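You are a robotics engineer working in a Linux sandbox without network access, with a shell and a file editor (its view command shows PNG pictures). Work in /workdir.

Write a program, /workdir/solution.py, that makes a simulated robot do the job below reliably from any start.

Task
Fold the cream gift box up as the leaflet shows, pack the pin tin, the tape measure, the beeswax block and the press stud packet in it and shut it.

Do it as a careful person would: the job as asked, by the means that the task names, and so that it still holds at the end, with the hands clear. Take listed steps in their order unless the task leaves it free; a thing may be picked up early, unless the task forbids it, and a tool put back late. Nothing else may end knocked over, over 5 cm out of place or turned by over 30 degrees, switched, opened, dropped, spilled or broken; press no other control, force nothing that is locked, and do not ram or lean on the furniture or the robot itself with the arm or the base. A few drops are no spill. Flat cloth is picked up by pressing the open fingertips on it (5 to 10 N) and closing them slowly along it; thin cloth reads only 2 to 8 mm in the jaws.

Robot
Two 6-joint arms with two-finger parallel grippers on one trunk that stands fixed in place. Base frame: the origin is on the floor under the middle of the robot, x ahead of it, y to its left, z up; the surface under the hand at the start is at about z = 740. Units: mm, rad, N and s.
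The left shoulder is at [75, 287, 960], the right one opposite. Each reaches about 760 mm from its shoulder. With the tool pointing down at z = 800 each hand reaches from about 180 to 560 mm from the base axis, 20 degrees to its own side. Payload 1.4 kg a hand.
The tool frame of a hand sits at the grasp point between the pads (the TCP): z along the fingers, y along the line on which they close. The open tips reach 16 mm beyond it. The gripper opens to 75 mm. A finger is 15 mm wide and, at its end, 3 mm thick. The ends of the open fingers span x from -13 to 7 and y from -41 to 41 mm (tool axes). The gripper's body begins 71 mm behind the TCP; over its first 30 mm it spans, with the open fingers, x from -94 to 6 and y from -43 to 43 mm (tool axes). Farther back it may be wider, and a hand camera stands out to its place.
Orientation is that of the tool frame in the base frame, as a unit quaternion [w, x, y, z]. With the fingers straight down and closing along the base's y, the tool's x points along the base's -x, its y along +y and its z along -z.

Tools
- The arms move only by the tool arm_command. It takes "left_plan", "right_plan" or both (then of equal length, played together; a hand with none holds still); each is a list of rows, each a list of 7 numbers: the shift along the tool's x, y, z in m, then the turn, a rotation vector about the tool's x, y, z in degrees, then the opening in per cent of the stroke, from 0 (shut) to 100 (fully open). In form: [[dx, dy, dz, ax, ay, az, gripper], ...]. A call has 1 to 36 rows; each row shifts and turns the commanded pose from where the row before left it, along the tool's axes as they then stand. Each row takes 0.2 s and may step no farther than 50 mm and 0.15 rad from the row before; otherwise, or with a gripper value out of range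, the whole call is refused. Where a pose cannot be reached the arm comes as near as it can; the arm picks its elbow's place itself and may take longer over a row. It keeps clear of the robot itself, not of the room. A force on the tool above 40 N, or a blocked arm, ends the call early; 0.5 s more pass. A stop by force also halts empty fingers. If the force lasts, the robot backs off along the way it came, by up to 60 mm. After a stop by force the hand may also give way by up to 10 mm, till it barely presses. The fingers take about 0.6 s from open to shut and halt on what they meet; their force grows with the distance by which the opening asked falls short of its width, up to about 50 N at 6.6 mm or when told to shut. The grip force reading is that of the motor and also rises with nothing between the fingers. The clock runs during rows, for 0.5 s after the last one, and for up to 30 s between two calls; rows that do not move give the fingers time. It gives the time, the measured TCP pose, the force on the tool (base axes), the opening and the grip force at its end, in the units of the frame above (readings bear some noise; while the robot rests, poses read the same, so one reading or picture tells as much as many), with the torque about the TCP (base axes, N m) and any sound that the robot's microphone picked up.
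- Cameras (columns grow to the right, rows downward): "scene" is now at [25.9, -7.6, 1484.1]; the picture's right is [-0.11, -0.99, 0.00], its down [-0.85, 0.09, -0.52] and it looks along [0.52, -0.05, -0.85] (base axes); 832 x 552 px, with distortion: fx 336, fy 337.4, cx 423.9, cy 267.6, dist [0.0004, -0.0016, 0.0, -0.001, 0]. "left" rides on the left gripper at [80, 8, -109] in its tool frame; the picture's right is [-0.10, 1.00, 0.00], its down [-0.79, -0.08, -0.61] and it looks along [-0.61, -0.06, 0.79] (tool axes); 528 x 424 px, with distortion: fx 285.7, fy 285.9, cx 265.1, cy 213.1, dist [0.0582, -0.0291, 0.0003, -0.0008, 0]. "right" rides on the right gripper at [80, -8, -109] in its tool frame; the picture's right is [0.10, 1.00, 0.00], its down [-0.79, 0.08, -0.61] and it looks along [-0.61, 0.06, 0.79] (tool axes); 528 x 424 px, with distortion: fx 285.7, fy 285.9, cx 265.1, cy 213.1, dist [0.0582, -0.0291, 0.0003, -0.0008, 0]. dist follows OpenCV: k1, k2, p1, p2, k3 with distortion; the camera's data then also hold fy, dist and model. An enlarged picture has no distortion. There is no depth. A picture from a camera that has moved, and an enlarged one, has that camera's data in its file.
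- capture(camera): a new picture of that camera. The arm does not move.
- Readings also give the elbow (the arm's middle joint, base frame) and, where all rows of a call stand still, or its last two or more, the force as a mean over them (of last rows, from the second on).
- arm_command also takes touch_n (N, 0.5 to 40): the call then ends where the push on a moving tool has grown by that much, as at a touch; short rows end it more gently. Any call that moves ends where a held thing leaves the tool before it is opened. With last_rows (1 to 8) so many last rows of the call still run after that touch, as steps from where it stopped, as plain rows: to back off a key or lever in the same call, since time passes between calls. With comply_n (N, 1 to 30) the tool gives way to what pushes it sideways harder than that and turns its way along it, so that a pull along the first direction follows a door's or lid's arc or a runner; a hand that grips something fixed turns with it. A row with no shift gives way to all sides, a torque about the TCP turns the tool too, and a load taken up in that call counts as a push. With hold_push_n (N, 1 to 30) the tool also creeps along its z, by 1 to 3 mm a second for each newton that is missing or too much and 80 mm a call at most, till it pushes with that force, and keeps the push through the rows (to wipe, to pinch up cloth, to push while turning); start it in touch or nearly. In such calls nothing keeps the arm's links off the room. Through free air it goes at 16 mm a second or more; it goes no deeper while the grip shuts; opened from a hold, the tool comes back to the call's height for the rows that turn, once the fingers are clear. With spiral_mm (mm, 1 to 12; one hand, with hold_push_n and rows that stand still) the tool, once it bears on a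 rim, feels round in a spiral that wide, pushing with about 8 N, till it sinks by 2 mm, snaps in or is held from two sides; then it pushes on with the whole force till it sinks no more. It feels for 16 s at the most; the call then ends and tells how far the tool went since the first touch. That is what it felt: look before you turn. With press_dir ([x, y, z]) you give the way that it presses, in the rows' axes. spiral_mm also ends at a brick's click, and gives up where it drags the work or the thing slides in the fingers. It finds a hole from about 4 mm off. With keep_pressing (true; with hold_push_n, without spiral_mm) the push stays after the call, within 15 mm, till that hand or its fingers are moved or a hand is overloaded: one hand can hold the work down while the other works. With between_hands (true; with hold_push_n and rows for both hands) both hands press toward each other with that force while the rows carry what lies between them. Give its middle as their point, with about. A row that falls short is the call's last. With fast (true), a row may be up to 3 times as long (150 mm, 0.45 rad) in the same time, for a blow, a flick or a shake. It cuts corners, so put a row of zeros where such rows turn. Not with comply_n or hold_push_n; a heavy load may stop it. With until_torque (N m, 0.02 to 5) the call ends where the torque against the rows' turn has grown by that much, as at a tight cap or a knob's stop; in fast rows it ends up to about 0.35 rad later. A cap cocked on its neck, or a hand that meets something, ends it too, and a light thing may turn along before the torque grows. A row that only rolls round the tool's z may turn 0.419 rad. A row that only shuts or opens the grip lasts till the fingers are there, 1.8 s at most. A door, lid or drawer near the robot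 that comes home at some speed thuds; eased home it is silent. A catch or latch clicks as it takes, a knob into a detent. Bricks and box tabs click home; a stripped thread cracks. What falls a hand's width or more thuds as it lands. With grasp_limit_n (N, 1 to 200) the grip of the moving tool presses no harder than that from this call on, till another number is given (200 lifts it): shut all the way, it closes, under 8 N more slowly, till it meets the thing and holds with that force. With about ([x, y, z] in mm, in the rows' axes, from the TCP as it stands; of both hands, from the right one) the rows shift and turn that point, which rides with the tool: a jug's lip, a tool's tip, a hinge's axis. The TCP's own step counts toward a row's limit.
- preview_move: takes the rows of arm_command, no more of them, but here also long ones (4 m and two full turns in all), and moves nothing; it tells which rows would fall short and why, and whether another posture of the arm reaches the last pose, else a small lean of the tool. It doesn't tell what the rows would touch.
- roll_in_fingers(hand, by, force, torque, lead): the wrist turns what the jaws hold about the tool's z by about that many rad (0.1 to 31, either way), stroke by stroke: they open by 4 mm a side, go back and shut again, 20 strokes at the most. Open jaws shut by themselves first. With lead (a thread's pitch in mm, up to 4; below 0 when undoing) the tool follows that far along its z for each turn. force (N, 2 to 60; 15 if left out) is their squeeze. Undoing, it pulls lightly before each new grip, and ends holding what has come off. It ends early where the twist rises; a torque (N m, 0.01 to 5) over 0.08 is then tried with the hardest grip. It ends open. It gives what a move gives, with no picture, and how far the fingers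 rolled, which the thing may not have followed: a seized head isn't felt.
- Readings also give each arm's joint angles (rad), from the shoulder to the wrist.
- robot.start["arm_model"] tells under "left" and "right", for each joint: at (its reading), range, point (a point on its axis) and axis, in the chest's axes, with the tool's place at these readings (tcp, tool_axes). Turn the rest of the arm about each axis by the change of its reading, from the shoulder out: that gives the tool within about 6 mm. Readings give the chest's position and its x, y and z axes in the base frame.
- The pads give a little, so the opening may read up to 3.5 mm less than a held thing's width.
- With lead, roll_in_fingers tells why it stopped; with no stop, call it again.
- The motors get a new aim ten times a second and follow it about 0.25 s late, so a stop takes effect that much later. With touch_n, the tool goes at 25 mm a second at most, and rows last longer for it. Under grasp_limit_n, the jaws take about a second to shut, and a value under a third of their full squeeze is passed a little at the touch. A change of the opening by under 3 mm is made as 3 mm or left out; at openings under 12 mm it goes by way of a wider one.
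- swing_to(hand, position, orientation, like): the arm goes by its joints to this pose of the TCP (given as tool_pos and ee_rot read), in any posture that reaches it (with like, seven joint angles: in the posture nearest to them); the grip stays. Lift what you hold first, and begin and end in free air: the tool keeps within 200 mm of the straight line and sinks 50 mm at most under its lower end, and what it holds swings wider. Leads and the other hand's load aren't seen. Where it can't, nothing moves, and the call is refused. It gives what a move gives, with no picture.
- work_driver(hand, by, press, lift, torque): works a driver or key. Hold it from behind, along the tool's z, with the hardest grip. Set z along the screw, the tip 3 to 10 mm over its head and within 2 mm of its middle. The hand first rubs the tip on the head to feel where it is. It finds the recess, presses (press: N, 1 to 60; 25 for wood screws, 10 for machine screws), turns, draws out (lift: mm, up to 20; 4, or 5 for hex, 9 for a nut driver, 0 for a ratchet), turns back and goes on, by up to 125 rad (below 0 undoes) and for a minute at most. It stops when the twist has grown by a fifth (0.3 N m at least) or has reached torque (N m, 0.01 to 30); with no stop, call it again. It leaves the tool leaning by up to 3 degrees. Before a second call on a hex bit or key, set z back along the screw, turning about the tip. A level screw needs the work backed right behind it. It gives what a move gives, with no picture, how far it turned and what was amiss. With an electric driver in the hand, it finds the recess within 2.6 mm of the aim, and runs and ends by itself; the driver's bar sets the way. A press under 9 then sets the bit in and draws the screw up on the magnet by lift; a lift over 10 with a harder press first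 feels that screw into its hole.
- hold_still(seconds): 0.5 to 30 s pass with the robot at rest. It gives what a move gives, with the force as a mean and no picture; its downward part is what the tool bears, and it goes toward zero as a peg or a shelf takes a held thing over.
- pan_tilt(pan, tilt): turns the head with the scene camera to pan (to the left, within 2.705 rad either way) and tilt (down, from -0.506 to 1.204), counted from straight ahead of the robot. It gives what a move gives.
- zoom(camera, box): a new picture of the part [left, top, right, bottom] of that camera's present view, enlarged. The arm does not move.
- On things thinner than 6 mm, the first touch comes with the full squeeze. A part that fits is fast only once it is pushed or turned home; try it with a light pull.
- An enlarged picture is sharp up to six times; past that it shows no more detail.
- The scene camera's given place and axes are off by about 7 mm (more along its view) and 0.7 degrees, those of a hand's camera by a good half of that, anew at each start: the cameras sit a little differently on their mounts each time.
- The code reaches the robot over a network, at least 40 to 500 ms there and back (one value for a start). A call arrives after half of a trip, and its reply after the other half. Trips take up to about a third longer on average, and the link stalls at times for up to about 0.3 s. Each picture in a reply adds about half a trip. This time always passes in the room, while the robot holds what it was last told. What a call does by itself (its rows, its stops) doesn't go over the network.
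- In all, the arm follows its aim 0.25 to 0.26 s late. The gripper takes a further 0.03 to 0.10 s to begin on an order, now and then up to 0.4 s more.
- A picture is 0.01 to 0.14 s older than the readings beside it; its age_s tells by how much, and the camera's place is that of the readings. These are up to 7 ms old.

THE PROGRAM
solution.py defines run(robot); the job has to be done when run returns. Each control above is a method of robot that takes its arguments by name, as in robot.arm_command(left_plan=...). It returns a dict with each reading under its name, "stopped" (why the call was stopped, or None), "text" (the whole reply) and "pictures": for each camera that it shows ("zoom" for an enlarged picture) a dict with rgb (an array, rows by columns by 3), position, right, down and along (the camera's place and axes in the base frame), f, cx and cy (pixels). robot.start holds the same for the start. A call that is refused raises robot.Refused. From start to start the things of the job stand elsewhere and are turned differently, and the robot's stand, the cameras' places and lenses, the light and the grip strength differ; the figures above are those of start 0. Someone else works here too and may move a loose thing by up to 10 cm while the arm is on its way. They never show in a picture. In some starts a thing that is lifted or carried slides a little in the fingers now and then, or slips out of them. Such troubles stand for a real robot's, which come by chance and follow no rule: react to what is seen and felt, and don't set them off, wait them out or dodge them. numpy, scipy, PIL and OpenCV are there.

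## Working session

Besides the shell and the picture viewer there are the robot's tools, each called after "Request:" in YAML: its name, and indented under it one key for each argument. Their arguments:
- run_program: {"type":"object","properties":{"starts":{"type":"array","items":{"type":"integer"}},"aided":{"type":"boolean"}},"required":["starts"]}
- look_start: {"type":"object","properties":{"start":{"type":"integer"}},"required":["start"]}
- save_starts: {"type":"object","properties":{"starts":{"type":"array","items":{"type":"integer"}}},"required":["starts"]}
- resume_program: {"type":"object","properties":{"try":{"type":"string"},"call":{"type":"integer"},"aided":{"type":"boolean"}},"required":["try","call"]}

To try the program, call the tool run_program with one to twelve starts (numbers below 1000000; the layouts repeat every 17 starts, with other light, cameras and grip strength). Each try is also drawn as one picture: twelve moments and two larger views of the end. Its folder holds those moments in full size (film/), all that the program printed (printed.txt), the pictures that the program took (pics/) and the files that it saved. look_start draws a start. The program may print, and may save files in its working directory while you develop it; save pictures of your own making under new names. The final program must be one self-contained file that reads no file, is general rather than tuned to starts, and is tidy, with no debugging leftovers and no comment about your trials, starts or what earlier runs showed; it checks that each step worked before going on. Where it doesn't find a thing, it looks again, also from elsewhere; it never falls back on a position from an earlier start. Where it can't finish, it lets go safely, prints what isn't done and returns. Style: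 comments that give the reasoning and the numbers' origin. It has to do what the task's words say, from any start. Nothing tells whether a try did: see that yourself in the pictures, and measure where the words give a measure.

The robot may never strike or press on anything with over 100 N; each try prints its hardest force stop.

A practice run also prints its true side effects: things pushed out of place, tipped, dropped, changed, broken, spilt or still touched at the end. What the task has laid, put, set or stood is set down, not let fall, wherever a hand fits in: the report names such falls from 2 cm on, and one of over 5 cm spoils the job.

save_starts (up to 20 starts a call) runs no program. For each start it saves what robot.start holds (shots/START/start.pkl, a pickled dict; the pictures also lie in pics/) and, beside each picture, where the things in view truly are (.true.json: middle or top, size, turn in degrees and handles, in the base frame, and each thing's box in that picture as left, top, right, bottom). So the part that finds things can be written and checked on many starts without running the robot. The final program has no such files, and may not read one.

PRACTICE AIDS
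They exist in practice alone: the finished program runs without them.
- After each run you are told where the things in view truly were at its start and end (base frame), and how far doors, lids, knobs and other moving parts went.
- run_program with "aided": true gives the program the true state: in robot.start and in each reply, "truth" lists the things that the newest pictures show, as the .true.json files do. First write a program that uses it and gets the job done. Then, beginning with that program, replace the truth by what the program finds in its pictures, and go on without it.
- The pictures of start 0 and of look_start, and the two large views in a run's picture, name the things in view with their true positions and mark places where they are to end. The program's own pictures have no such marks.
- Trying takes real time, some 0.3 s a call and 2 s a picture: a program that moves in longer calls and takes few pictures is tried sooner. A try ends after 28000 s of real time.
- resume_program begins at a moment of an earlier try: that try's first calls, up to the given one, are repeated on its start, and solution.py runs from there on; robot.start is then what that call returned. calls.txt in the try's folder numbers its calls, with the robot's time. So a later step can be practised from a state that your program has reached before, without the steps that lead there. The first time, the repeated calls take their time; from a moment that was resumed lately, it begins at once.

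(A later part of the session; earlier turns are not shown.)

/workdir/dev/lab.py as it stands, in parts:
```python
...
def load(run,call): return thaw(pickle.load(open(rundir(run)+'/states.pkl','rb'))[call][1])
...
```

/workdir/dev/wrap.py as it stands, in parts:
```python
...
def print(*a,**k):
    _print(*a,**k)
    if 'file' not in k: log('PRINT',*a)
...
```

View /workdir/runs/089_start5109/film.png

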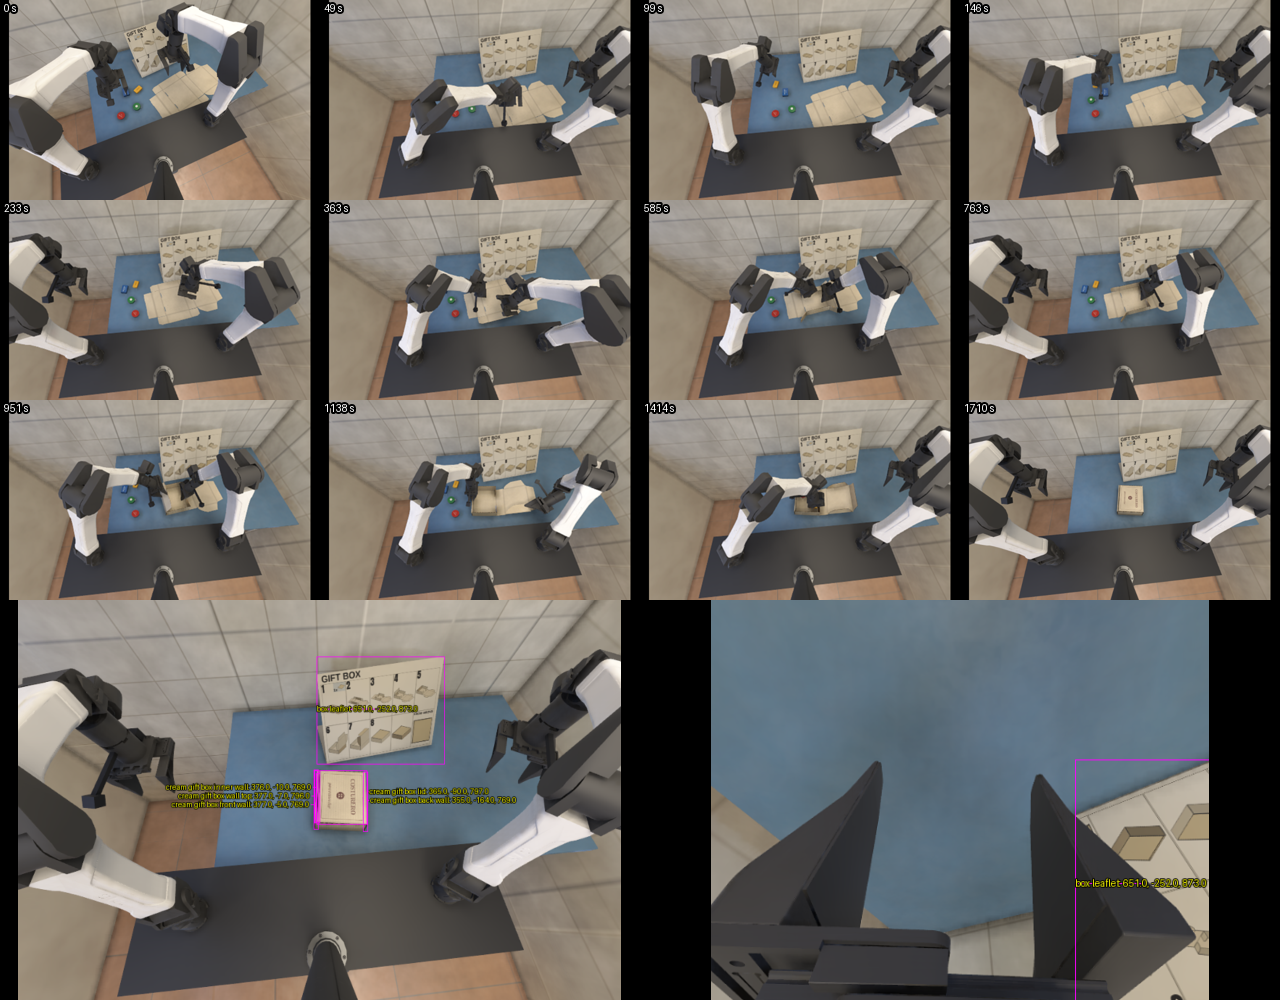

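```bash
cd /workdir; grep -l "passed its limit" runs/*/printed.txt | tr '\n' ' '; echo; grep -B7 -A1 "passed its limit" runs/0[78]*/log.txt | grep -v "look zoom\|Traceback\|File\|^.*-  " | cut -c6-200 | tail -40; for s in 3 6 7; do echo == $s; ls runs/089_start510$s/pics/*.png | sed 's/.*\///; s/.png//' | tr '\n' ' ' | cut -c1-900; echo; done; sed -n 175,445p runs/089_start5107/calls.txt | awk '{printf "%s:%d%s ", $1,$2,($4=="arm_command"?"":substr($4,1,1))}'
```

```text
runs/006_start7/printed.txt runs/069_start1/printed.txt runs/076_start4/printed.txt runs/076_start6/printed.txt runs/077_start1701/printed.txt runs/077_start1707/printed.txt runs/078_start1713/printed.txt runs/089_start5103/printed.txt runs/089_start5106/printed.txt runs/089_start5107/printed.txt 
076_start4/log.txt-
076_start4/log.txt:PRINT Trying to roll the inner wall over and lock its tabs: stopped in row 4 (left hand): the force on the tool passed its limit at 40 N (the readings are from after the stop);
076_start4/log.txt--- stand_back (call 396)

076_start6/log.txt-142 320 push_wall  R[-128  -20   87] e[-1.1 -1.1 -1.9] f w66.0 
076_start6/log.txt-143 323 push_wall  R[-129  -20    7] e[-2.1 -1.2 -1.4] f w66.0 
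076_start6/log.txt-144 324 push_wall  R[-126  -19    9] e[0.5 0.2 0.4] f w66.0 
076_start6/log.txt-145 327 push_wall  R[-118  -18   11] e[-0.6  1.5  1.2] f[2.4 0.  0. ] w66.3 
076_start6/log.txt-146 331 push_wall  R[-93 -19  47] e[0.9 1.2 2.5] f[2.4 0.  0. ] w66.3  near=59
076_start6/log.txt-147 333 push_wall  R[-71 -18  55] e[11.   2.   6.6] f[2.6 0.  0.5] w66.3  near=84
076_start6/log.txt-148 334 push_wall  R[-53 -17  55] e[6.4 2.8 4.3] f[ 2.4  0.  -0.3] w66.3  near=106 back=-1
076_start6/log.txt:149 336 push_wall  R[-50 -17  48] e[5.6 2.7 5.1] f[ 2.   0.  -1.1] w44.2  near=118 nbe=2 back=-0 stopped in row 3 (left hand): the force on the tool passed its limit at 40 N (t

076_start6/log.txt:<run_path>.Trouble: stopped in row 3 (left hand): the force on the tool passed its limit at 40 N (the readings are from after the stop); the commanded pose is now the measured 
076_start6/log.txt-
076_start6/log.txt:PRINT Trying to fold up the near side wall: stopped in row 3 (left hand): the force on the tool passed its limit at 40 N (the readings are from after the stop); the commanded p
076_start6/log.txt--- stand_back (call 149)

078_start1713/log.txt-88 150 drag  L[-64 141   1] e[-5.2  4.9 -0.9] f[-1.7  1.9 -5. ] w0.0 R[  28 -150   14] e[-18.7 -49.2  11.6] f[ 0.2  2.5 -5. ] w0.0 
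078_start1713/log.txt-89 151 drag  L[-57 135   1] e[-4.9  3.9 -0.9] f[ 2.  -1.5 -5. ] w0.0 R[  28 -150   14] e[-18.6 -49.2  11.5] f[ 0.2  2.5 -5. ] w0.0 
078_start1713/log.txt-92 154 drag  L[-65 121   1] e[-3.4  1.8 -0.8] f[-1.9  1.6 -5. ] w0.0 R[   5 -190   14] e[ -5.4 -20.1  12.2] f[ 0.7  2.4 -5. ] w0.0 
078_start1713/log.txt-93 156 drag  L[-82 137   1] e[-2.6  2.1 -1.3] f[-1.9  1.7 -5. ] w0.0 R[  10 -181   14] e[ -9.9 -47.3  11.7] f[ 0.6  2.4 -5. ] w0.0 
078_start1713/log.txt:94 158 drag  L[-77 130   4] e[ 2.  -3.9  1.9] f[ 0.4 -0.9 -5. ] w0.0 R[  13 -177   16] e[-11.  -51.1  14.2] f[ 0.5  2.5 -5. ] w0.0  stopped in row 5 (right hand): the force 

078_start1713/log.txt:<run_path>.Trouble: stopped in row 5 (right hand): the force on the tool passed its limit at 40 N (the readings are from after the stop); the commanded pose is now the measu
078_start1713/log.txt-
078_start1713/log.txt:PRINT Trying to slide the box there: stopped in row 5 (right hand): the force on the tool passed its limit at 40 N (the readings are from after the stop); the commanded pose
078_start1713/log.txt--- stand_back (call 94)

078_start1713/log.txt-158 261 slide_blank  L[ -1  55 108] e[-0.8  0.2 -2.3] f w0.0 R[   0 -210   94] e[ -0.4  -0.5 -15.8] f w0.0 
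078_start1713/log.txt-160 263 slide_blank  L[ 0 54 10] e[-0.2 -0.6 -0.5] f w0.0 R[  -7 -209   15] e[-6.8  1.4  5.1] f w0.0 
078_start1713/log.txt-161 264 slide_blank  R[  -7 -209   15] e[-7.1  1.1  5.3] f w0.0 
078_start1713/log.txt-162 266 slide_blank  R[  -7 -209   15] e[-6.8  0.9  4.8] f w0.0 
078_start1713/log.txt-163 267 slide_blank  R[  -6 -209   14] e[-6.4  0.7  4.3] f w0.0 
078_start1713/log.txt:164 268 slide_blank  L[-3 57  3] e[-2.5  2.1  0.7] f[ 0.  0. -5.] w0.0 R[  -4 -209   17] e[-3.9  1.  14.9] f[ 0.  0. -5.] w0.2  stopped in row 4 (right hand): the force on t

078_start1713/log.txt:<run_path>.Trouble: stopped in row 4 (right hand): the force on the tool passed its limit at 46 N (the readings are from after the stop); the commanded pose is now the measu
078_start1713/log.txt-
078_start1713/log.txt:PRINT Trying to slide the box there: stopped in row 4 (right hand): the force on the tool passed its limit at 46 N (the readings are from after the stop); the commanded pose
078_start1713/log.txt--- stand_back (call 164)
== 3
000_left 000_right 000_scene 003_scene 004_zoom 007_right 009_right 012_right 014_right 020_left 026_left 029_left 032_left 035_zoom 036_zoom 041_left 065_zoom 070_left 083_zoom 086_left 105_zoom 110_left 130_zoom 135_left 153_zoom 159_left 171_zoom 177_left 197_zoom 199_zoom 217_zoom 218_zoom 221_zoom 223_zoom 234_zoom 241_zoom 246_zoom 249_zoom 252_zoom 260_zoom 262_zoom 265_zoom 268_right 270_right 272_right 274_right 279_left 281_left 283_left 285_left 287_zoom 289_zoom 297_zoom 331_zoom 350_zoom 352_zoom 363_zoom 366_zoom 369_zoom 376_zoom 395_zoom 399_zoom 401_zoom 406_zoom 444_zoom 468_zoom 471_zoom 473_zoom 480_zoom 505_zoom 531_zoom 534_zoom 536_zoom 543_zoom 566_zoom 591_zoom 617_zoom 655_zoom 657_zoom 663_zoom 668_zoom 685_zoom 690_zoom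 704_zoom 706_zoom 717_zoom 722_zoom 734_zoom 739_zoom 744_zoom 745_zoom 750_left 772_zoom 773_zoom 777_left 798_zoom 799_zoom 804_left 821_zoo

== 6
000_left 000_right 000_scene 005_scene 006_zoom 011_right 014_right 019_right 021_right 025_left 029_left 032_left 035_left 038_zoom 039_zoom 044_left 070_zoom 075_left 095_zoom 097_zoom 110_zoom 116_zoom 119_zoom 123_zoom 126_right 129_right 131_right 133_right 138_left 143_left 145_left 147_left 150_zoom 152_zoom 160_zoom 193_zoom 215_zoom 216_zoom 218_zoom 227_zoom 233_zoom 235_zoom 238_zoom 241_zoom 248_zoom 270_zoom 273_zoom 275_zoom 280_zoom 319_zoom 345_zoom 348_zoom 350_zoom 357_zoom 381_zoom 403_zoom 407_zoom 409_zoom 415_zoom 440_zoom 465_zoom 489_zoom 537_zoom 539_zoom 543_zoom 548_zoom 565_zoom 570_zoom 581_zoom 586_zoom 600_zoom 605_zoom 614_zoom 619_zoom 624_zoom 625_zoom 630_left 654_zoom 655_zoom 660_left 681_zoom 682_zoom 687_left 705_zoom 706_zoom 710_left 728_zoom 729_zoom 731_zoom 744_zoom 747_zoom 755_zoom 772_zoom 787_zoom 

== 7
000_left 000_right 000_scene 005_scene 006_zoom 010_right 012_right 016_right 018_right 022_left 027_left 030_left 032_left 035_zoom 036_zoom 042_left 060_zoom 066_left 092_zoom 098_left 120_zoom 123_zoom 134_zoom 141_zoom 144_zoom 149_right 151_right 154_right 156_right 161_left 164_left 166_left 172_left 174_zoom 176_zoom 184_zoom 221_zoom 243_zoom 245_zoom 257_zoom 262_zoom 268_zoom 271_zoom 273_zoom 284_zoom 289_zoom 294_zoom 298_zoom 300_zoom 310_zoom 316_zoom 322_zoom 325_zoom 327_zoom 339_zoom 344_zoom 349_zoom 353_zoom 355_zoom 366_zoom 372_zoom 377_zoom 380_zoom 382_zoom 393_zoom 398_zoom 403_zoom 406_zoom 411_zoom 414_zoom 424_zoom 429_zoom 434_zoom 438_zoom 440_zoom 450_zoom 455_zoom 460_zoom 464_zoom 466_zoom 473_zoom 

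175:310 176:314 177:316 178:317 179:319 180:321 181:322 182:324 183:325 184:330 185:332 186:335 187:335z 188:340 189:343 190:344 191:345 192:346 193:348 194:352 195:354 196:355 197:356 198:358 199:358 200:360 201:361 202:363 203:365 204:369 205:370 206:376 207:376z 208:381 209:382z 210:384 211:386 212:387 213:388 214:389 215:391 216:393 217:394 218:396 219:397 220:398z 221:400 222:402 223:403 224:404 225:405z 226:407 227:408 228:410 229:412 230:412z 231:415 232:418 233:419z 234:423 235:423z 236:426 237:427 238:428 239:429 240:431 241:432 242:434 243:436 244:437 245:437z 246:439 247:440 248:442 249:444 250:444z 251:446 252:448 253:449 254:451 255:451z 256:454 257:457 258:458z 259:462 260:462z 261:465 262:466 263:467 264:468 265:470 266:472 267:474 268:475 269:477 270:477z 271:479 272:481 273:482 274:484 275:484z 276:486 277:487 278:489 279:491 280:492 281:492z 282:496 283:499 284:499z 285:504 286:504z 287:506 288:508 289:509 290:510 291:511 292:513 293:515 294:516 295:518 296:520 297:520z 298:523 299:524 300:526 301:527 302:528z 303:530 304:531 305:533 306:535 307:535z 308:538 309:541 310:542z 311:546 312:546z 313:549 314:550 315:551 316:552 317:554 318:556 319:557 320:559 321:561 322:563 323:563z 324:565 325:566 326:568 327:569 328:570z 329:572 330:573 331:575 332:577 333:577z 334:580 335:583 336:583z 337:588 338:588z 339:590 340:592 341:593 342:594 343:595 344:597 345:599 346:600 347:602 348:602z 349:604 350:606 351:608 352:609 353:609z 354:612 355:613 356:615 357:617 358:617z 359:620 360:623 361:624z 362:625 363:626 364:627 365:629 366:629z 367:633 368:634z 369:636 370:637 371:638 372:640 373:641 374:643 375:645 376:646 377:648 378:648z 379:650 380:652 381:654 382:655 383:655z 384:657 385:659 386:661 387:662 388:663z 389:666 390:669 391:669z 392:674 393:674z 394:677 395:678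 396:679 397:680 398:682 399:683 400:685 401:687 402:688 403:688z 404:690 405:692 406:693 407:695 408:695z 409:697 410:699 411:700 412:702 413:702z 414:705 415:708 416:709z 417:713 418:713z 419:716 420:717 421:719 422:720 423:721 424:723 425:723z 426:729 427:730 428:731 429:733 430:734 431:735 432:737 433:738 434:739 435:740 436:742 437:742 438:744 439:745 440:747 441:749 442:753 443:755 444:760 
```

```bash
cd /workdir; cat > /tmp/m.py <<'EOF'
import glob,cv2,numpy as np
rows=[]
for d in sorted(glob.glob('runs/089_start*')):
    zs=sorted(glob.glob(d+'/pics/*_zoom.png'))
    ls=sorted(glob.glob(d+'/pics/*_left.png'))
    n=lambda p:int(p.split('/')[-1][:3])
    last=n(ls[-1])
    after=[z for z in zs if n(z)>last]
    pick=[after[min(1,len(after)-1)],zs[-1]]
    ims=[cv2.putText(cv2.resize(cv2.imread(p),(380,252)),d[-4:]+' '+str(n(p)),(4,18),0,0.6,(0,0,255),2) for p in pick]
    rows.append(np.hstack(ims))
cv2.imwrite('m1.png',np.vstack([np.hstack(rows[i:i+2]) for i in range(0,10,2)]))
EOF
python3 /tmp/m.py
```

```text
(no output)
```

View /workdir/m1.png

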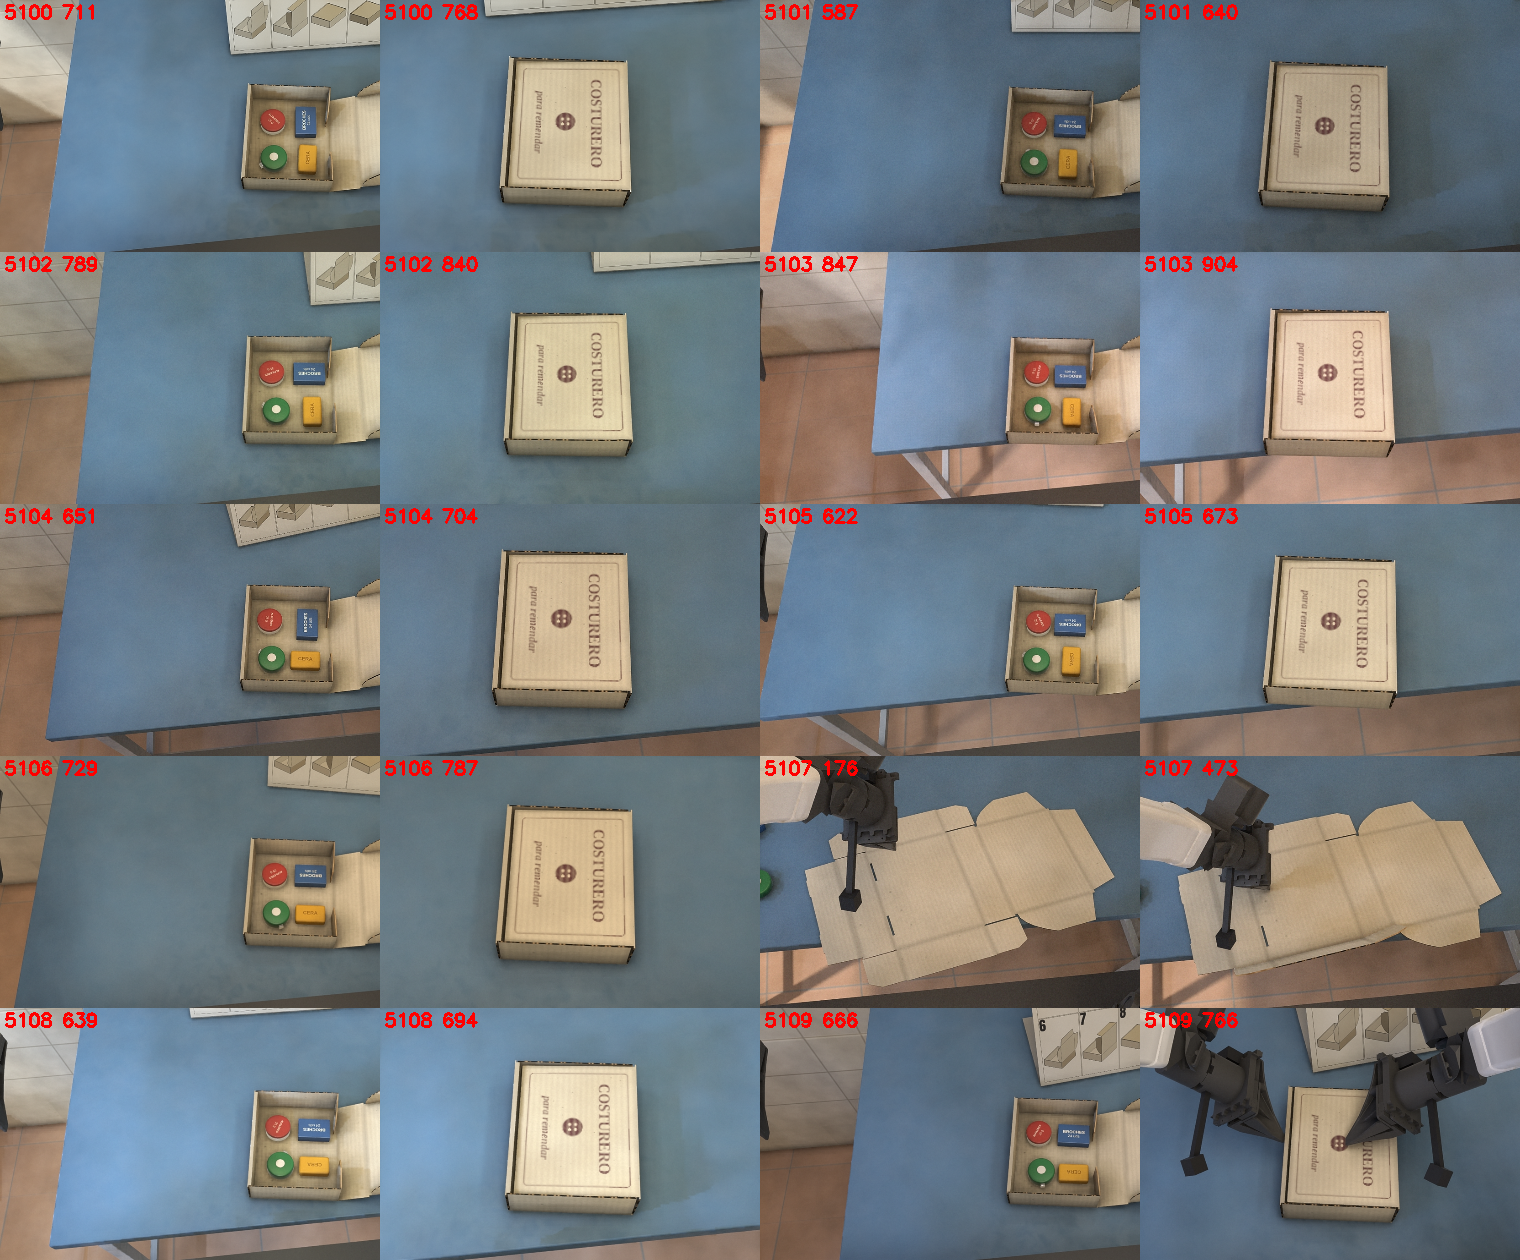

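```bash
cd /workdir; cat > /tmp/f.py <<'EOF'
import pickle,glob,numpy as np
np.set_printoptions(precision=1,suppress=True,linewidth=200)
for d in sorted(glob.glob('runs/076_*')+glob.glob('runs/08[01]_*')):
    try: S=pickle.load(open(d+'/states.pkl','rb'))
    except Exception as e: continue
    o=[]
    for k,(name,b) in S.items():
        if name.startswith(('push_wall','fold up the far','fold in the near back','fold in the near front','roll the')):
            st=pickle.loads(b)[0]; h=st['holder']
            if h: f=st['arms'][h[0]][1]['force']; o.append(f"{name[:4]}{h[0][0]}:{np.linalg.norm(f):.0f}"+(str(f) if len(o)==0 else ''))
    print(d[5:],*o)
EOF
python3 /tmp/f.py; grep -n "joints.pkl" -B6 dev/wrap.py | cut -c1-220 | head -30; sed -n '/push_wall near/,/^149/p' runs/076_start6/log.txt | head -3; grep -B14 -- "-- lift_wall near" runs/076_start6/log.txt | cut -c1-130 | tail -9; grep -A14 "^149 " runs/076_start6/log.txt | cut -c1-330 | head -3; cat runs/077_start170[17]/printed.txt | cut -c1-120
```

```text
076_start0 pushl:17[-0.8  0.7 17.2] foldl:17 pushr:18 foldr:19 foldl:18 rollr:18
076_start1 pushl:17[-0.9  0.5 16.8] foldl:17 pushr:17 foldr:17 foldl:18 rollr:17
076_start10 pushl:17[ 0.6 -0.5 17. ] foldl:16 pushr:17 foldr:16 foldl:18 rollr:16
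076_start13 pushl:17[-0.9  0.7 17.3] foldl:18 pushr:17 foldr:17 foldl:17 rollr:17
076_start2 pushl:17[-0.6 -0.3 17.3] foldl:17 pushr:16 foldr:17 foldl:17 rollr:15
076_start4 pushl:16[-0.7  0.3 16.2] foldl:16 pushr:16 foldr:17 foldl:17 rollr:16
076_start5 pushl:16[ 0.4 -1.1 16. ] foldl:16 pushr:17 foldr:17 foldl:17 rollr:18
076_start6 pushl:17[-0.1  0.8 17.2] pushl:17 foldl:17 pushr:17 foldr:17 foldl:17 rollr:17
076_start7 pushl:17[-1.1  0.  16.7]
076_start8 pushl:16[ 1.   0.3 16.4] foldl:17 pushr:17 foldr:17 foldl:17 rollr:16
080_start3401 pushl:18[-1.   0.7 17.8] foldl:17 pushr:17 foldr:17 foldl:20 rollr:16
080_start3403 pushl:17[-1.1  1.8 16.7] foldl:17 pushr:16 foldr:16 foldl:19 rollr:16
080_start3404 pushl:16[ 0.1 -0.5 15.8] foldl:16 pushr:16 foldr:17 foldl:17 rollr:17
080_start3407 pushl:17[-1.4 -0.7 16.6] foldl:16 pushr:17 foldr:17 foldl:18 rollr:19
080_start3408 pushl:17[-0.7 -0.1 16.6] foldl:16 pushr:18 foldr:17 foldl:17 rollr:17
080_start3411 pushl:17[-0.5  1.2 16.7] foldl:17 pushr:16 foldr:15 foldl:17 rollr:17
080_start3412 pushl:15[ 0.3 -0.2 15.2] foldl:16 pushr:16 foldr:16 foldl:16 rollr:17
080_start3414 pushl:18[-1.4  1.  18.3] foldl:17 pushr:16 foldr:17 foldl:18 rollr:16
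080_start3415 pushl:17[-0.7  0.2 17.1] foldl:18 pushr:18 foldr:18 foldl:17 rollr:17
080_start3416 pushl:17[-0.3 -0.6 16.5] foldl:16 pushr:17 foldr:16 foldl:18 rollr:16
081_start4250
081_start4252
081_start4253
081_start4255
081_start4256
081_start4259 pushl:16[-0.9 -0.2 16.1] foldl:16 pushr:17 foldr:17 foldl:16 rollr:19
081_start4260
081_start4262 pushl:17[-1.1  0.5 17.2] foldl:16 pushr:16 foldr:16 foldl:17 rollr:17
081_start4263 pushl:18[ 0.4  1.  18.4] foldl:19 pushr:17 foldr:18 foldl:20 rollr:16
081_start4264 pushl:16[-2.4 -0.9 15.7] foldl:16 pushr:13 foldr:15 foldl:16
117-if EXTRA: exec(EXTRA)
118-_run=run
119-def run(robot):
120-    sp=Spy(robot,0)
121-    try: _run(sp)
122-    finally:
123:        sp.flush(); pickle.dump(STATES,open('states.pkl','wb')); pickle.dump(LOOKS,open('looks.pkl','wb')); pickle.dump(JLOG,open('joints.pkl','wb')); _print(f'calls {sp.n} t {sp.t:.0f} cpu {time.process_time():.0f}'
-- push_wall near 156 (call 141)
142 320 push_wall  R[-128  -20   87] e[-1.1 -1.1 -1.9] f w66.0 
143 323 push_wall  R[-129  -20    7] e[-2.1 -1.2 -1.4] f w66.0 
   LOOK [ 383.7 -110.4    8.9] d[-7.3 -0.4 -0.1]
107 236 hold  L[28 47  9] e[-1.9  1.7 -3.3] f w0.0 
108 238 hold  L[32 42 13] e[ 1.8 -2.6  1. ] f w0.0 
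109 239 hold  L[30 44 12] e[-0.  -0.9 -0.2] f w0.0 
110 241 hold  L[29 45  3] e[-1.2 -0.1  0.3] f w0.0 
111 243 hold  L[26 48 -2] e[-3.8  3.  -4.6] f[  0.   0. -14.] w0.0 
112 243 look zoom 
   LOOK [ 383.7 -110.6    8.9] d[-7.3 -0.6 -0.1]
-- lift_wall near (call 112)
149 336 push_wall  R[-50 -17  48] e[5.6 2.7 5.1] f[ 2.   0.  -1.1] w44.2  near=118 nbe=2 back=-0 stopped in row 3 (left hand): the force on the tool passed its limit at 40 N (the readings are from after the stop); the commanded pose is now the mea
Traceback (most recent call last):
  File "solution.py", line 1970, in g
Trying to fold up the far side wall: stopped in row 2 (right hand): the force on the tool passed its limit at 40 N (the 
The box is folded, packed and shut.
Trying to fold up the far side wall: stopped in row 2 (right hand): the force on the tool passed its limit at 40 N (the 
The box is folded, packed and shut.
```

```bash
cd /workdir; cat > /tmp/m.py <<'EOF'
import glob,cv2,numpy as np
fs=sorted(glob.glob('runs/089_start5107/film/*'))
print(fs)
zs=sorted(glob.glob('runs/089_start5109/pics/*_zoom.png'))
n=lambda p:int(p.split('/')[-1][:3])
zs=[z for z in zs if n(z)>666]
print([n(z) for z in zs])
ims=[cv2.putText(cv2.resize(cv2.imread(p),(416,276)),str(n(p)),(4,18),0,0.6,(0,0,255),2) for p in zs[:12]]
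cv2.imwrite('m1.png',np.vstack([np.hstack(ims[i:i+4]) for i in range(0,12,4)]))
EOF
python3 /tmp/m.py
```

```text
['runs/089_start5107/film/00_0s.png', 'runs/089_start5107/film/01_25s.png', 'runs/089_start5107/film/02_69s.png', 'runs/089_start5107/film/03_94s.png', 'runs/089_start5107/film/04_138s.png', 'runs/089_start5107/film/05_176s.png', 'runs/089_start5107/film/06_246s.png', 'runs/089_start5107/film/07_310s.png', 'runs/089_start5107/film/08_433s.png', 'runs/089_start5107/film/09_539s.png', 'runs/089_start5107/film/10_706s.png', 'runs/089_start5107/film/11_760s.png']
[668, 680, 681, 684, 690, 707, 717, 719, 728, 730, 732, 734, 736, 745, 748, 758, 760, 762, 764, 766]
```

View /workdir/m1.png

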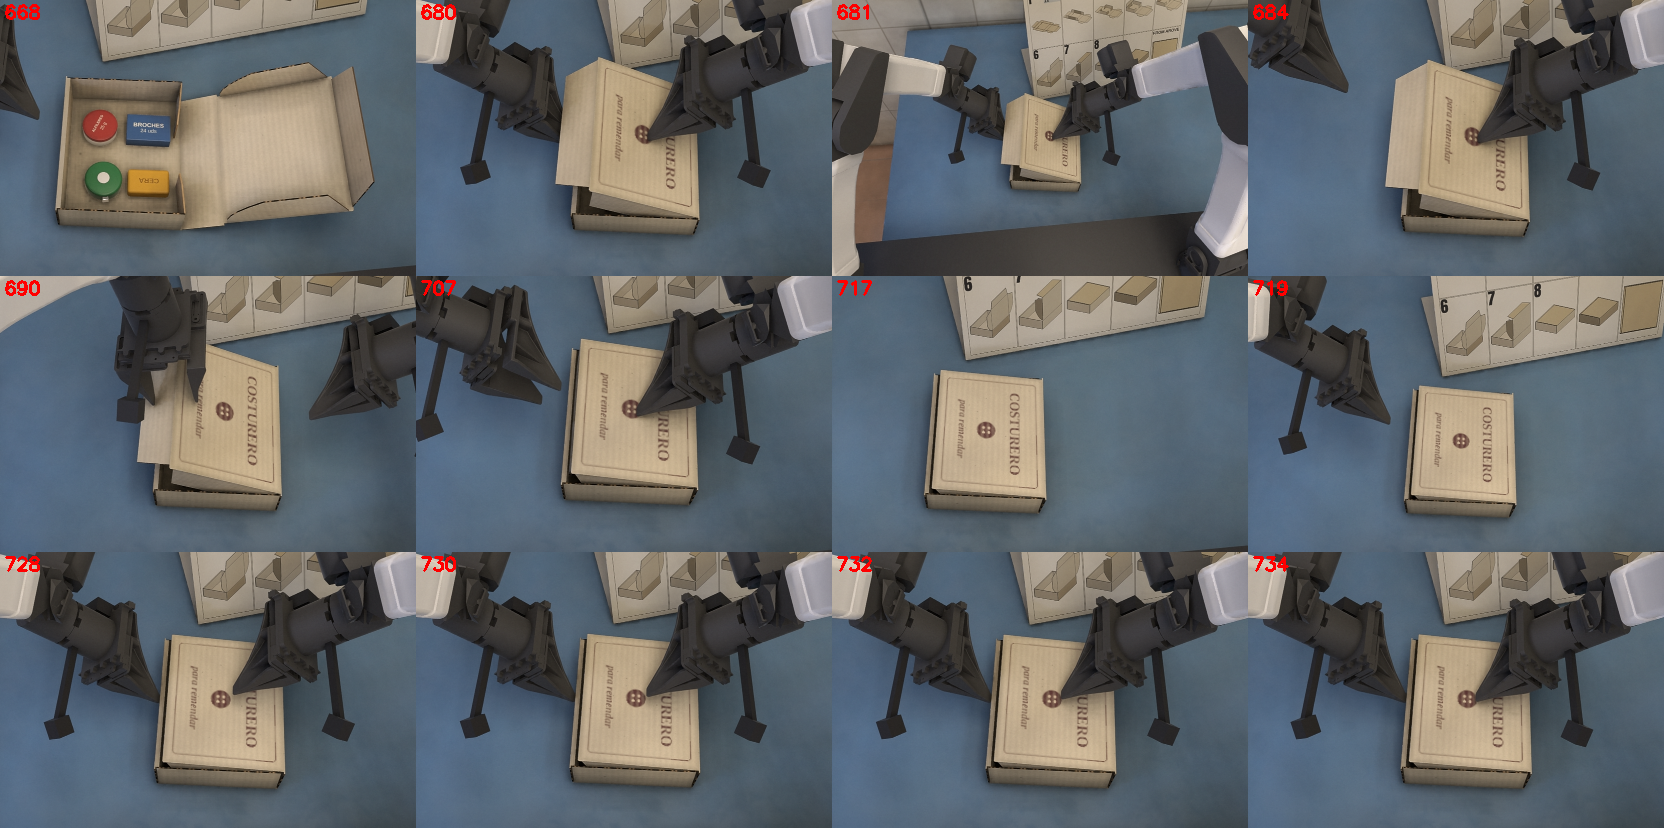

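```bash
cd /workdir; cat > /tmp/m.py <<'EOF'
import glob,cv2,numpy as np
ims=[cv2.putText(cv2.resize(cv2.imread(f'runs/089_start5107/pics/{n}_zoom.png'),(416,276)),str(n),(4,18),0,0.6,(0,0,255),2) for n in (184,221,243,257,268,271,298,353,406,438,464,473)]
cv2.imwrite('m1.png',np.vstack([np.hstack(ims[i:i+4]) for i in range(0,12,4)]))
EOF
python3 /tmp/m.py; sed -n '/def see_box/,/def see_fing/p' dev/p2_model.py | head -120; grep -n "def \|^class" dev/p4_items.py; sed -n '/def survey/,/def pick/p;/def pack/,$p' dev/p4_items.py
```

```text
    def see_box(self, view, anywhere=False):
        """Search for the box's place and its uncertain creases, then fit them finely."""
        misfit, expected, spread = self.misfit(view), self.x[FOLDS].copy(), np.sqrt(np.diag(self.P))[FOLDS]
        moves = np.vstack([np.zeros(3), np.eye(3), -np.eye(3)]) * [1, 1, 0.007]
        unsure = np.flatnonzero(spread > 0.04)

        def cost(x, creases=True):
            # Where nothing shows, a slight pull keeps a crease at what is expected.
            return misfit(x, creases) + 72 * np.log1p(((x[FOLDS] - expected) / (3 * spread))[unsure] ** 2).sum()

        def best(x, index, values, creases=False):
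            trials = np.tile(x, (len(values), 1))
            trials[:, index] = values
            return min(trials, key=lambda trial: cost(trial, creases))

        def climb(x, steps):
            for step in steps:
                x = best(x, PLACE, x[PLACE] + step * moves)
            for i in unsure:
                # A fold may have come to anything between nothing at all and what was meant.
                low, high = np.sort([self.seen[i], expected[i]]) + [-3 * spread[i], 3 * spread[i]]
                x = best(x, FOLDS.start + i, np.arange(max(low, -1.1), min(high, 1.95), 0.03), True)
            return x

        starts = [self.x, self.x.copy()]
        starts[1][FOLDS.start + unsure] = self.seen[unsure]
        if anywhere:
            # The blank is nearly symmetric, so the best place for every heading is followed up.
            starts = [best(self.x, PLACE, [(x, y, yaw) for x in range(260, 600, 45) for y in range(-480, 140, 45)])
                      for yaw in np.arange(-np.pi, np.pi, 0.3)]
        elif np.abs(starts[1] - self.x).max() < 0.3:
            del starts[1]
        found = [climb(climb(x, (24,) * 5 + (12, 12, 12, 6, 6, 6, 3, 3, 3)), (3, 3, 1.5, 1.5)) for x in starts]
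        before, fits = (self.x, self.P), [(39, self.x, self.P)]     # fewer than 40 edge points prove nothing
        for x in sorted(found, key=lambda x: cost(x, not anywhere))[:8 if anywhere else 1]:
            self.x, self.P = (a.copy() for a in before)
            self.loosen(PLACE, x[PLACE] - self.x[PLACE])
            self.x[FOLDS] = x[FOLDS]
            fits.append((self.see_outline(view, 24 if anywhere else 6, x), self.x, self.P))
        count, x, P = max(fits, key=lambda fit: fit[0])
        self.accept(x, P)
        self.seen = x[FOLDS].copy()
        return count

    def from_above(self, view, image, xs, ys, z):
        """An image of a view laid onto the level plane at z, with rows along x; 0 where it is out of view."""
        p, R = self.camera_pose(view)
        local = (np.stack(np.broadcast_arrays(xs[:, None], ys[None], z), -1) - p) @ R
        px = view.pixels(local)
        return sample(image.astype(np.float32), px) * (view.inside(px, 0) & (local[..., 2] > 30))

    def find_item(self, view, item, middle, half, step):
        """The best match of a thing's footprint within `half` mm of `middle`, or None."""
        xs, ys = (c + np.arange(-h - 45, h + 45, step) for c, h in zip(middle, half))
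        # What has the thing's colour both at the height of its top and of its foot is its footprint.
        share = view.share(item)
        share = np.minimum(*(cv2.morphologyEx(self.from_above(view, share, xs, ys, TABLE_Z + z), cv2.MORPH_CLOSE,
                                              np.ones((12 // step + 1,) * 2))      # closed over white lettering
                             for z in (1.0, ITEM_HEIGHT)))
        if item.tint[1] > 0:
            # Shadows make the table bluer, and light off the card makes a blue thing less so.
            share -= np.maximum(cv2.morphologyEx(share, cv2.MORPH_OPEN, np.ones((64 // step + 1,) * 2)), -0.25)
        like = np.clip((share - item.share) / 0.2 + 0.5, 0, 1)
        offsets = np.arange(-(44 // step), 44 // step + 1) * step
        found = []
        for yaw in [0] if item.round else range(0, 180, 3):
            d = outside(item, yaw, offsets[:, None], offsets[None])
            template = np.float32(np.clip(-d / 2, -1, 1) * (d < 8))
            score = cv2.filter2D(like, -1, template / template[d < 0].sum(), borderType=cv2.BORDER_CONSTANT)
            i, j = np.unravel_index(score.argmax(), score.shape)
            found.append(Sighting(np.array([xs[i], ys[j]]), yaw, score[i, j]))
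        found = max(found, key=lambda sighting: sighting.score)
        return found if found.score > 0.35 else None


def finger_apex(bright, guess):
    """The topmost point of the dark finger near a pixel, or None where the background is dark too."""
    x0, y0 = int(guess[0]) - 30, int(guess[1]) - 30
    patch = bright[y0:y0 + 75, x0:x0 + 61]
    dark = (patch < np.percentile(patch[55:], 10) * 1.5 + 12).astype(np.uint8)
    labels = cv2.connectedComponents(dark)[1]
    if not dark[-3:].any():
        return None
    ys, xs = np.nonzero(labels == np.bincount(labels[-3:][dark[-3:] > 0]).argmax())
    top = ys.min()
    ends = xs[ys < top + 4]
    if not 4 <= top <= 60 or np.ptp(ends) > 12 or not 2 <= ends.mean() <= 58:
        return None
    middle = round(ends.mean())
    column = patch[top - 4:top + 6, middle - 1:middle + 2].mean(1)
    high, low = column[0], column[-2:].mean()
    if high < 1.6 * low:
        return None
    return np.array([x0 + ends.mean(), y0 + top - 4.5 + np.clip((column - low) / (high - low), 0, 1).sum()])

14:class Packer(Workplace):
17:    def __init__(self, robot):
21:    def see_items(self):
41:    def grasp(self, name, leans):
61:    def pick(self, name, leans):
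94:    def still_held(self):
99:    def put(self, xy, R, floor, via=()):
115:    def clear_table(self):
157:    def in_box(self, name):
162:    def extent(self, name):
167:    def packed(self, name):
172:    def pack(self):
    def packed(self, name):
        """Whether a thing lies in the box, clear of the walls that the wings and the flap slide down."""
        spot = self.in_box(name)
        return spot is not None and np.all((abs(spot[0]), spot[1]) + self.extent(name) < (88, 70))

    def pack(self):
        for _ in range(12):
            self.park("left")
            self.look()
            self.see_items()
            left = [name for name in ITEMS if not self.packed(name)]
            if not left:
                return
            choices = [(self.grasp(name, leans), leans, name) for name in left
                       for leans in (BOX_LEANS, (10, 36, 0, 45))]
            choices = [(leans != BOX_LEANS, grasp.cost > 35, name, leans) for grasp, leans, name in choices if grasp]
            if not choices:
                break
            name, leans = min(choices, key=lambda choice: choice[:2])[2:]
            grasp = self.pick(name, leans)
            if grasp is None:
                continue
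            # The jaws close along u. Take the thing's own spot, or the nearest one that the others leave free.
            half = np.array([grasp.width / 2 + 9, grasp.length / 2])
            spots = np.mgrid[-40:41, -63 + half[1]:63 - half[1]].reshape(2, -1).T
            cost = np.linalg.norm(spots - BOX_SPOTS[name], axis=1)
            for other in ITEMS:
                if other != name and self.in_box(other) is not None:
                    gap = (np.abs(spots - self.in_box(other)) - half - self.extent(other)).max(1)
                    cost += 20 * np.maximum(0, 5 - gap)
            u, v = spots[cost.argmin()]
            R = tool(-90, grasp.lean)
            path = [(u, 125, 34), (u, 125, 76), (u, v, 76)]
            if self.in_box(name) is not None:
                path = [(*self.in_box(name), 76), (u, v, 76)]
            self.put(self.at((u, v, 0), R).p[:2], self.axes @ R, CARD, [self.at(p, R).p for p in path])
        raise Trouble("not packed: " + ", ".join(left))
```

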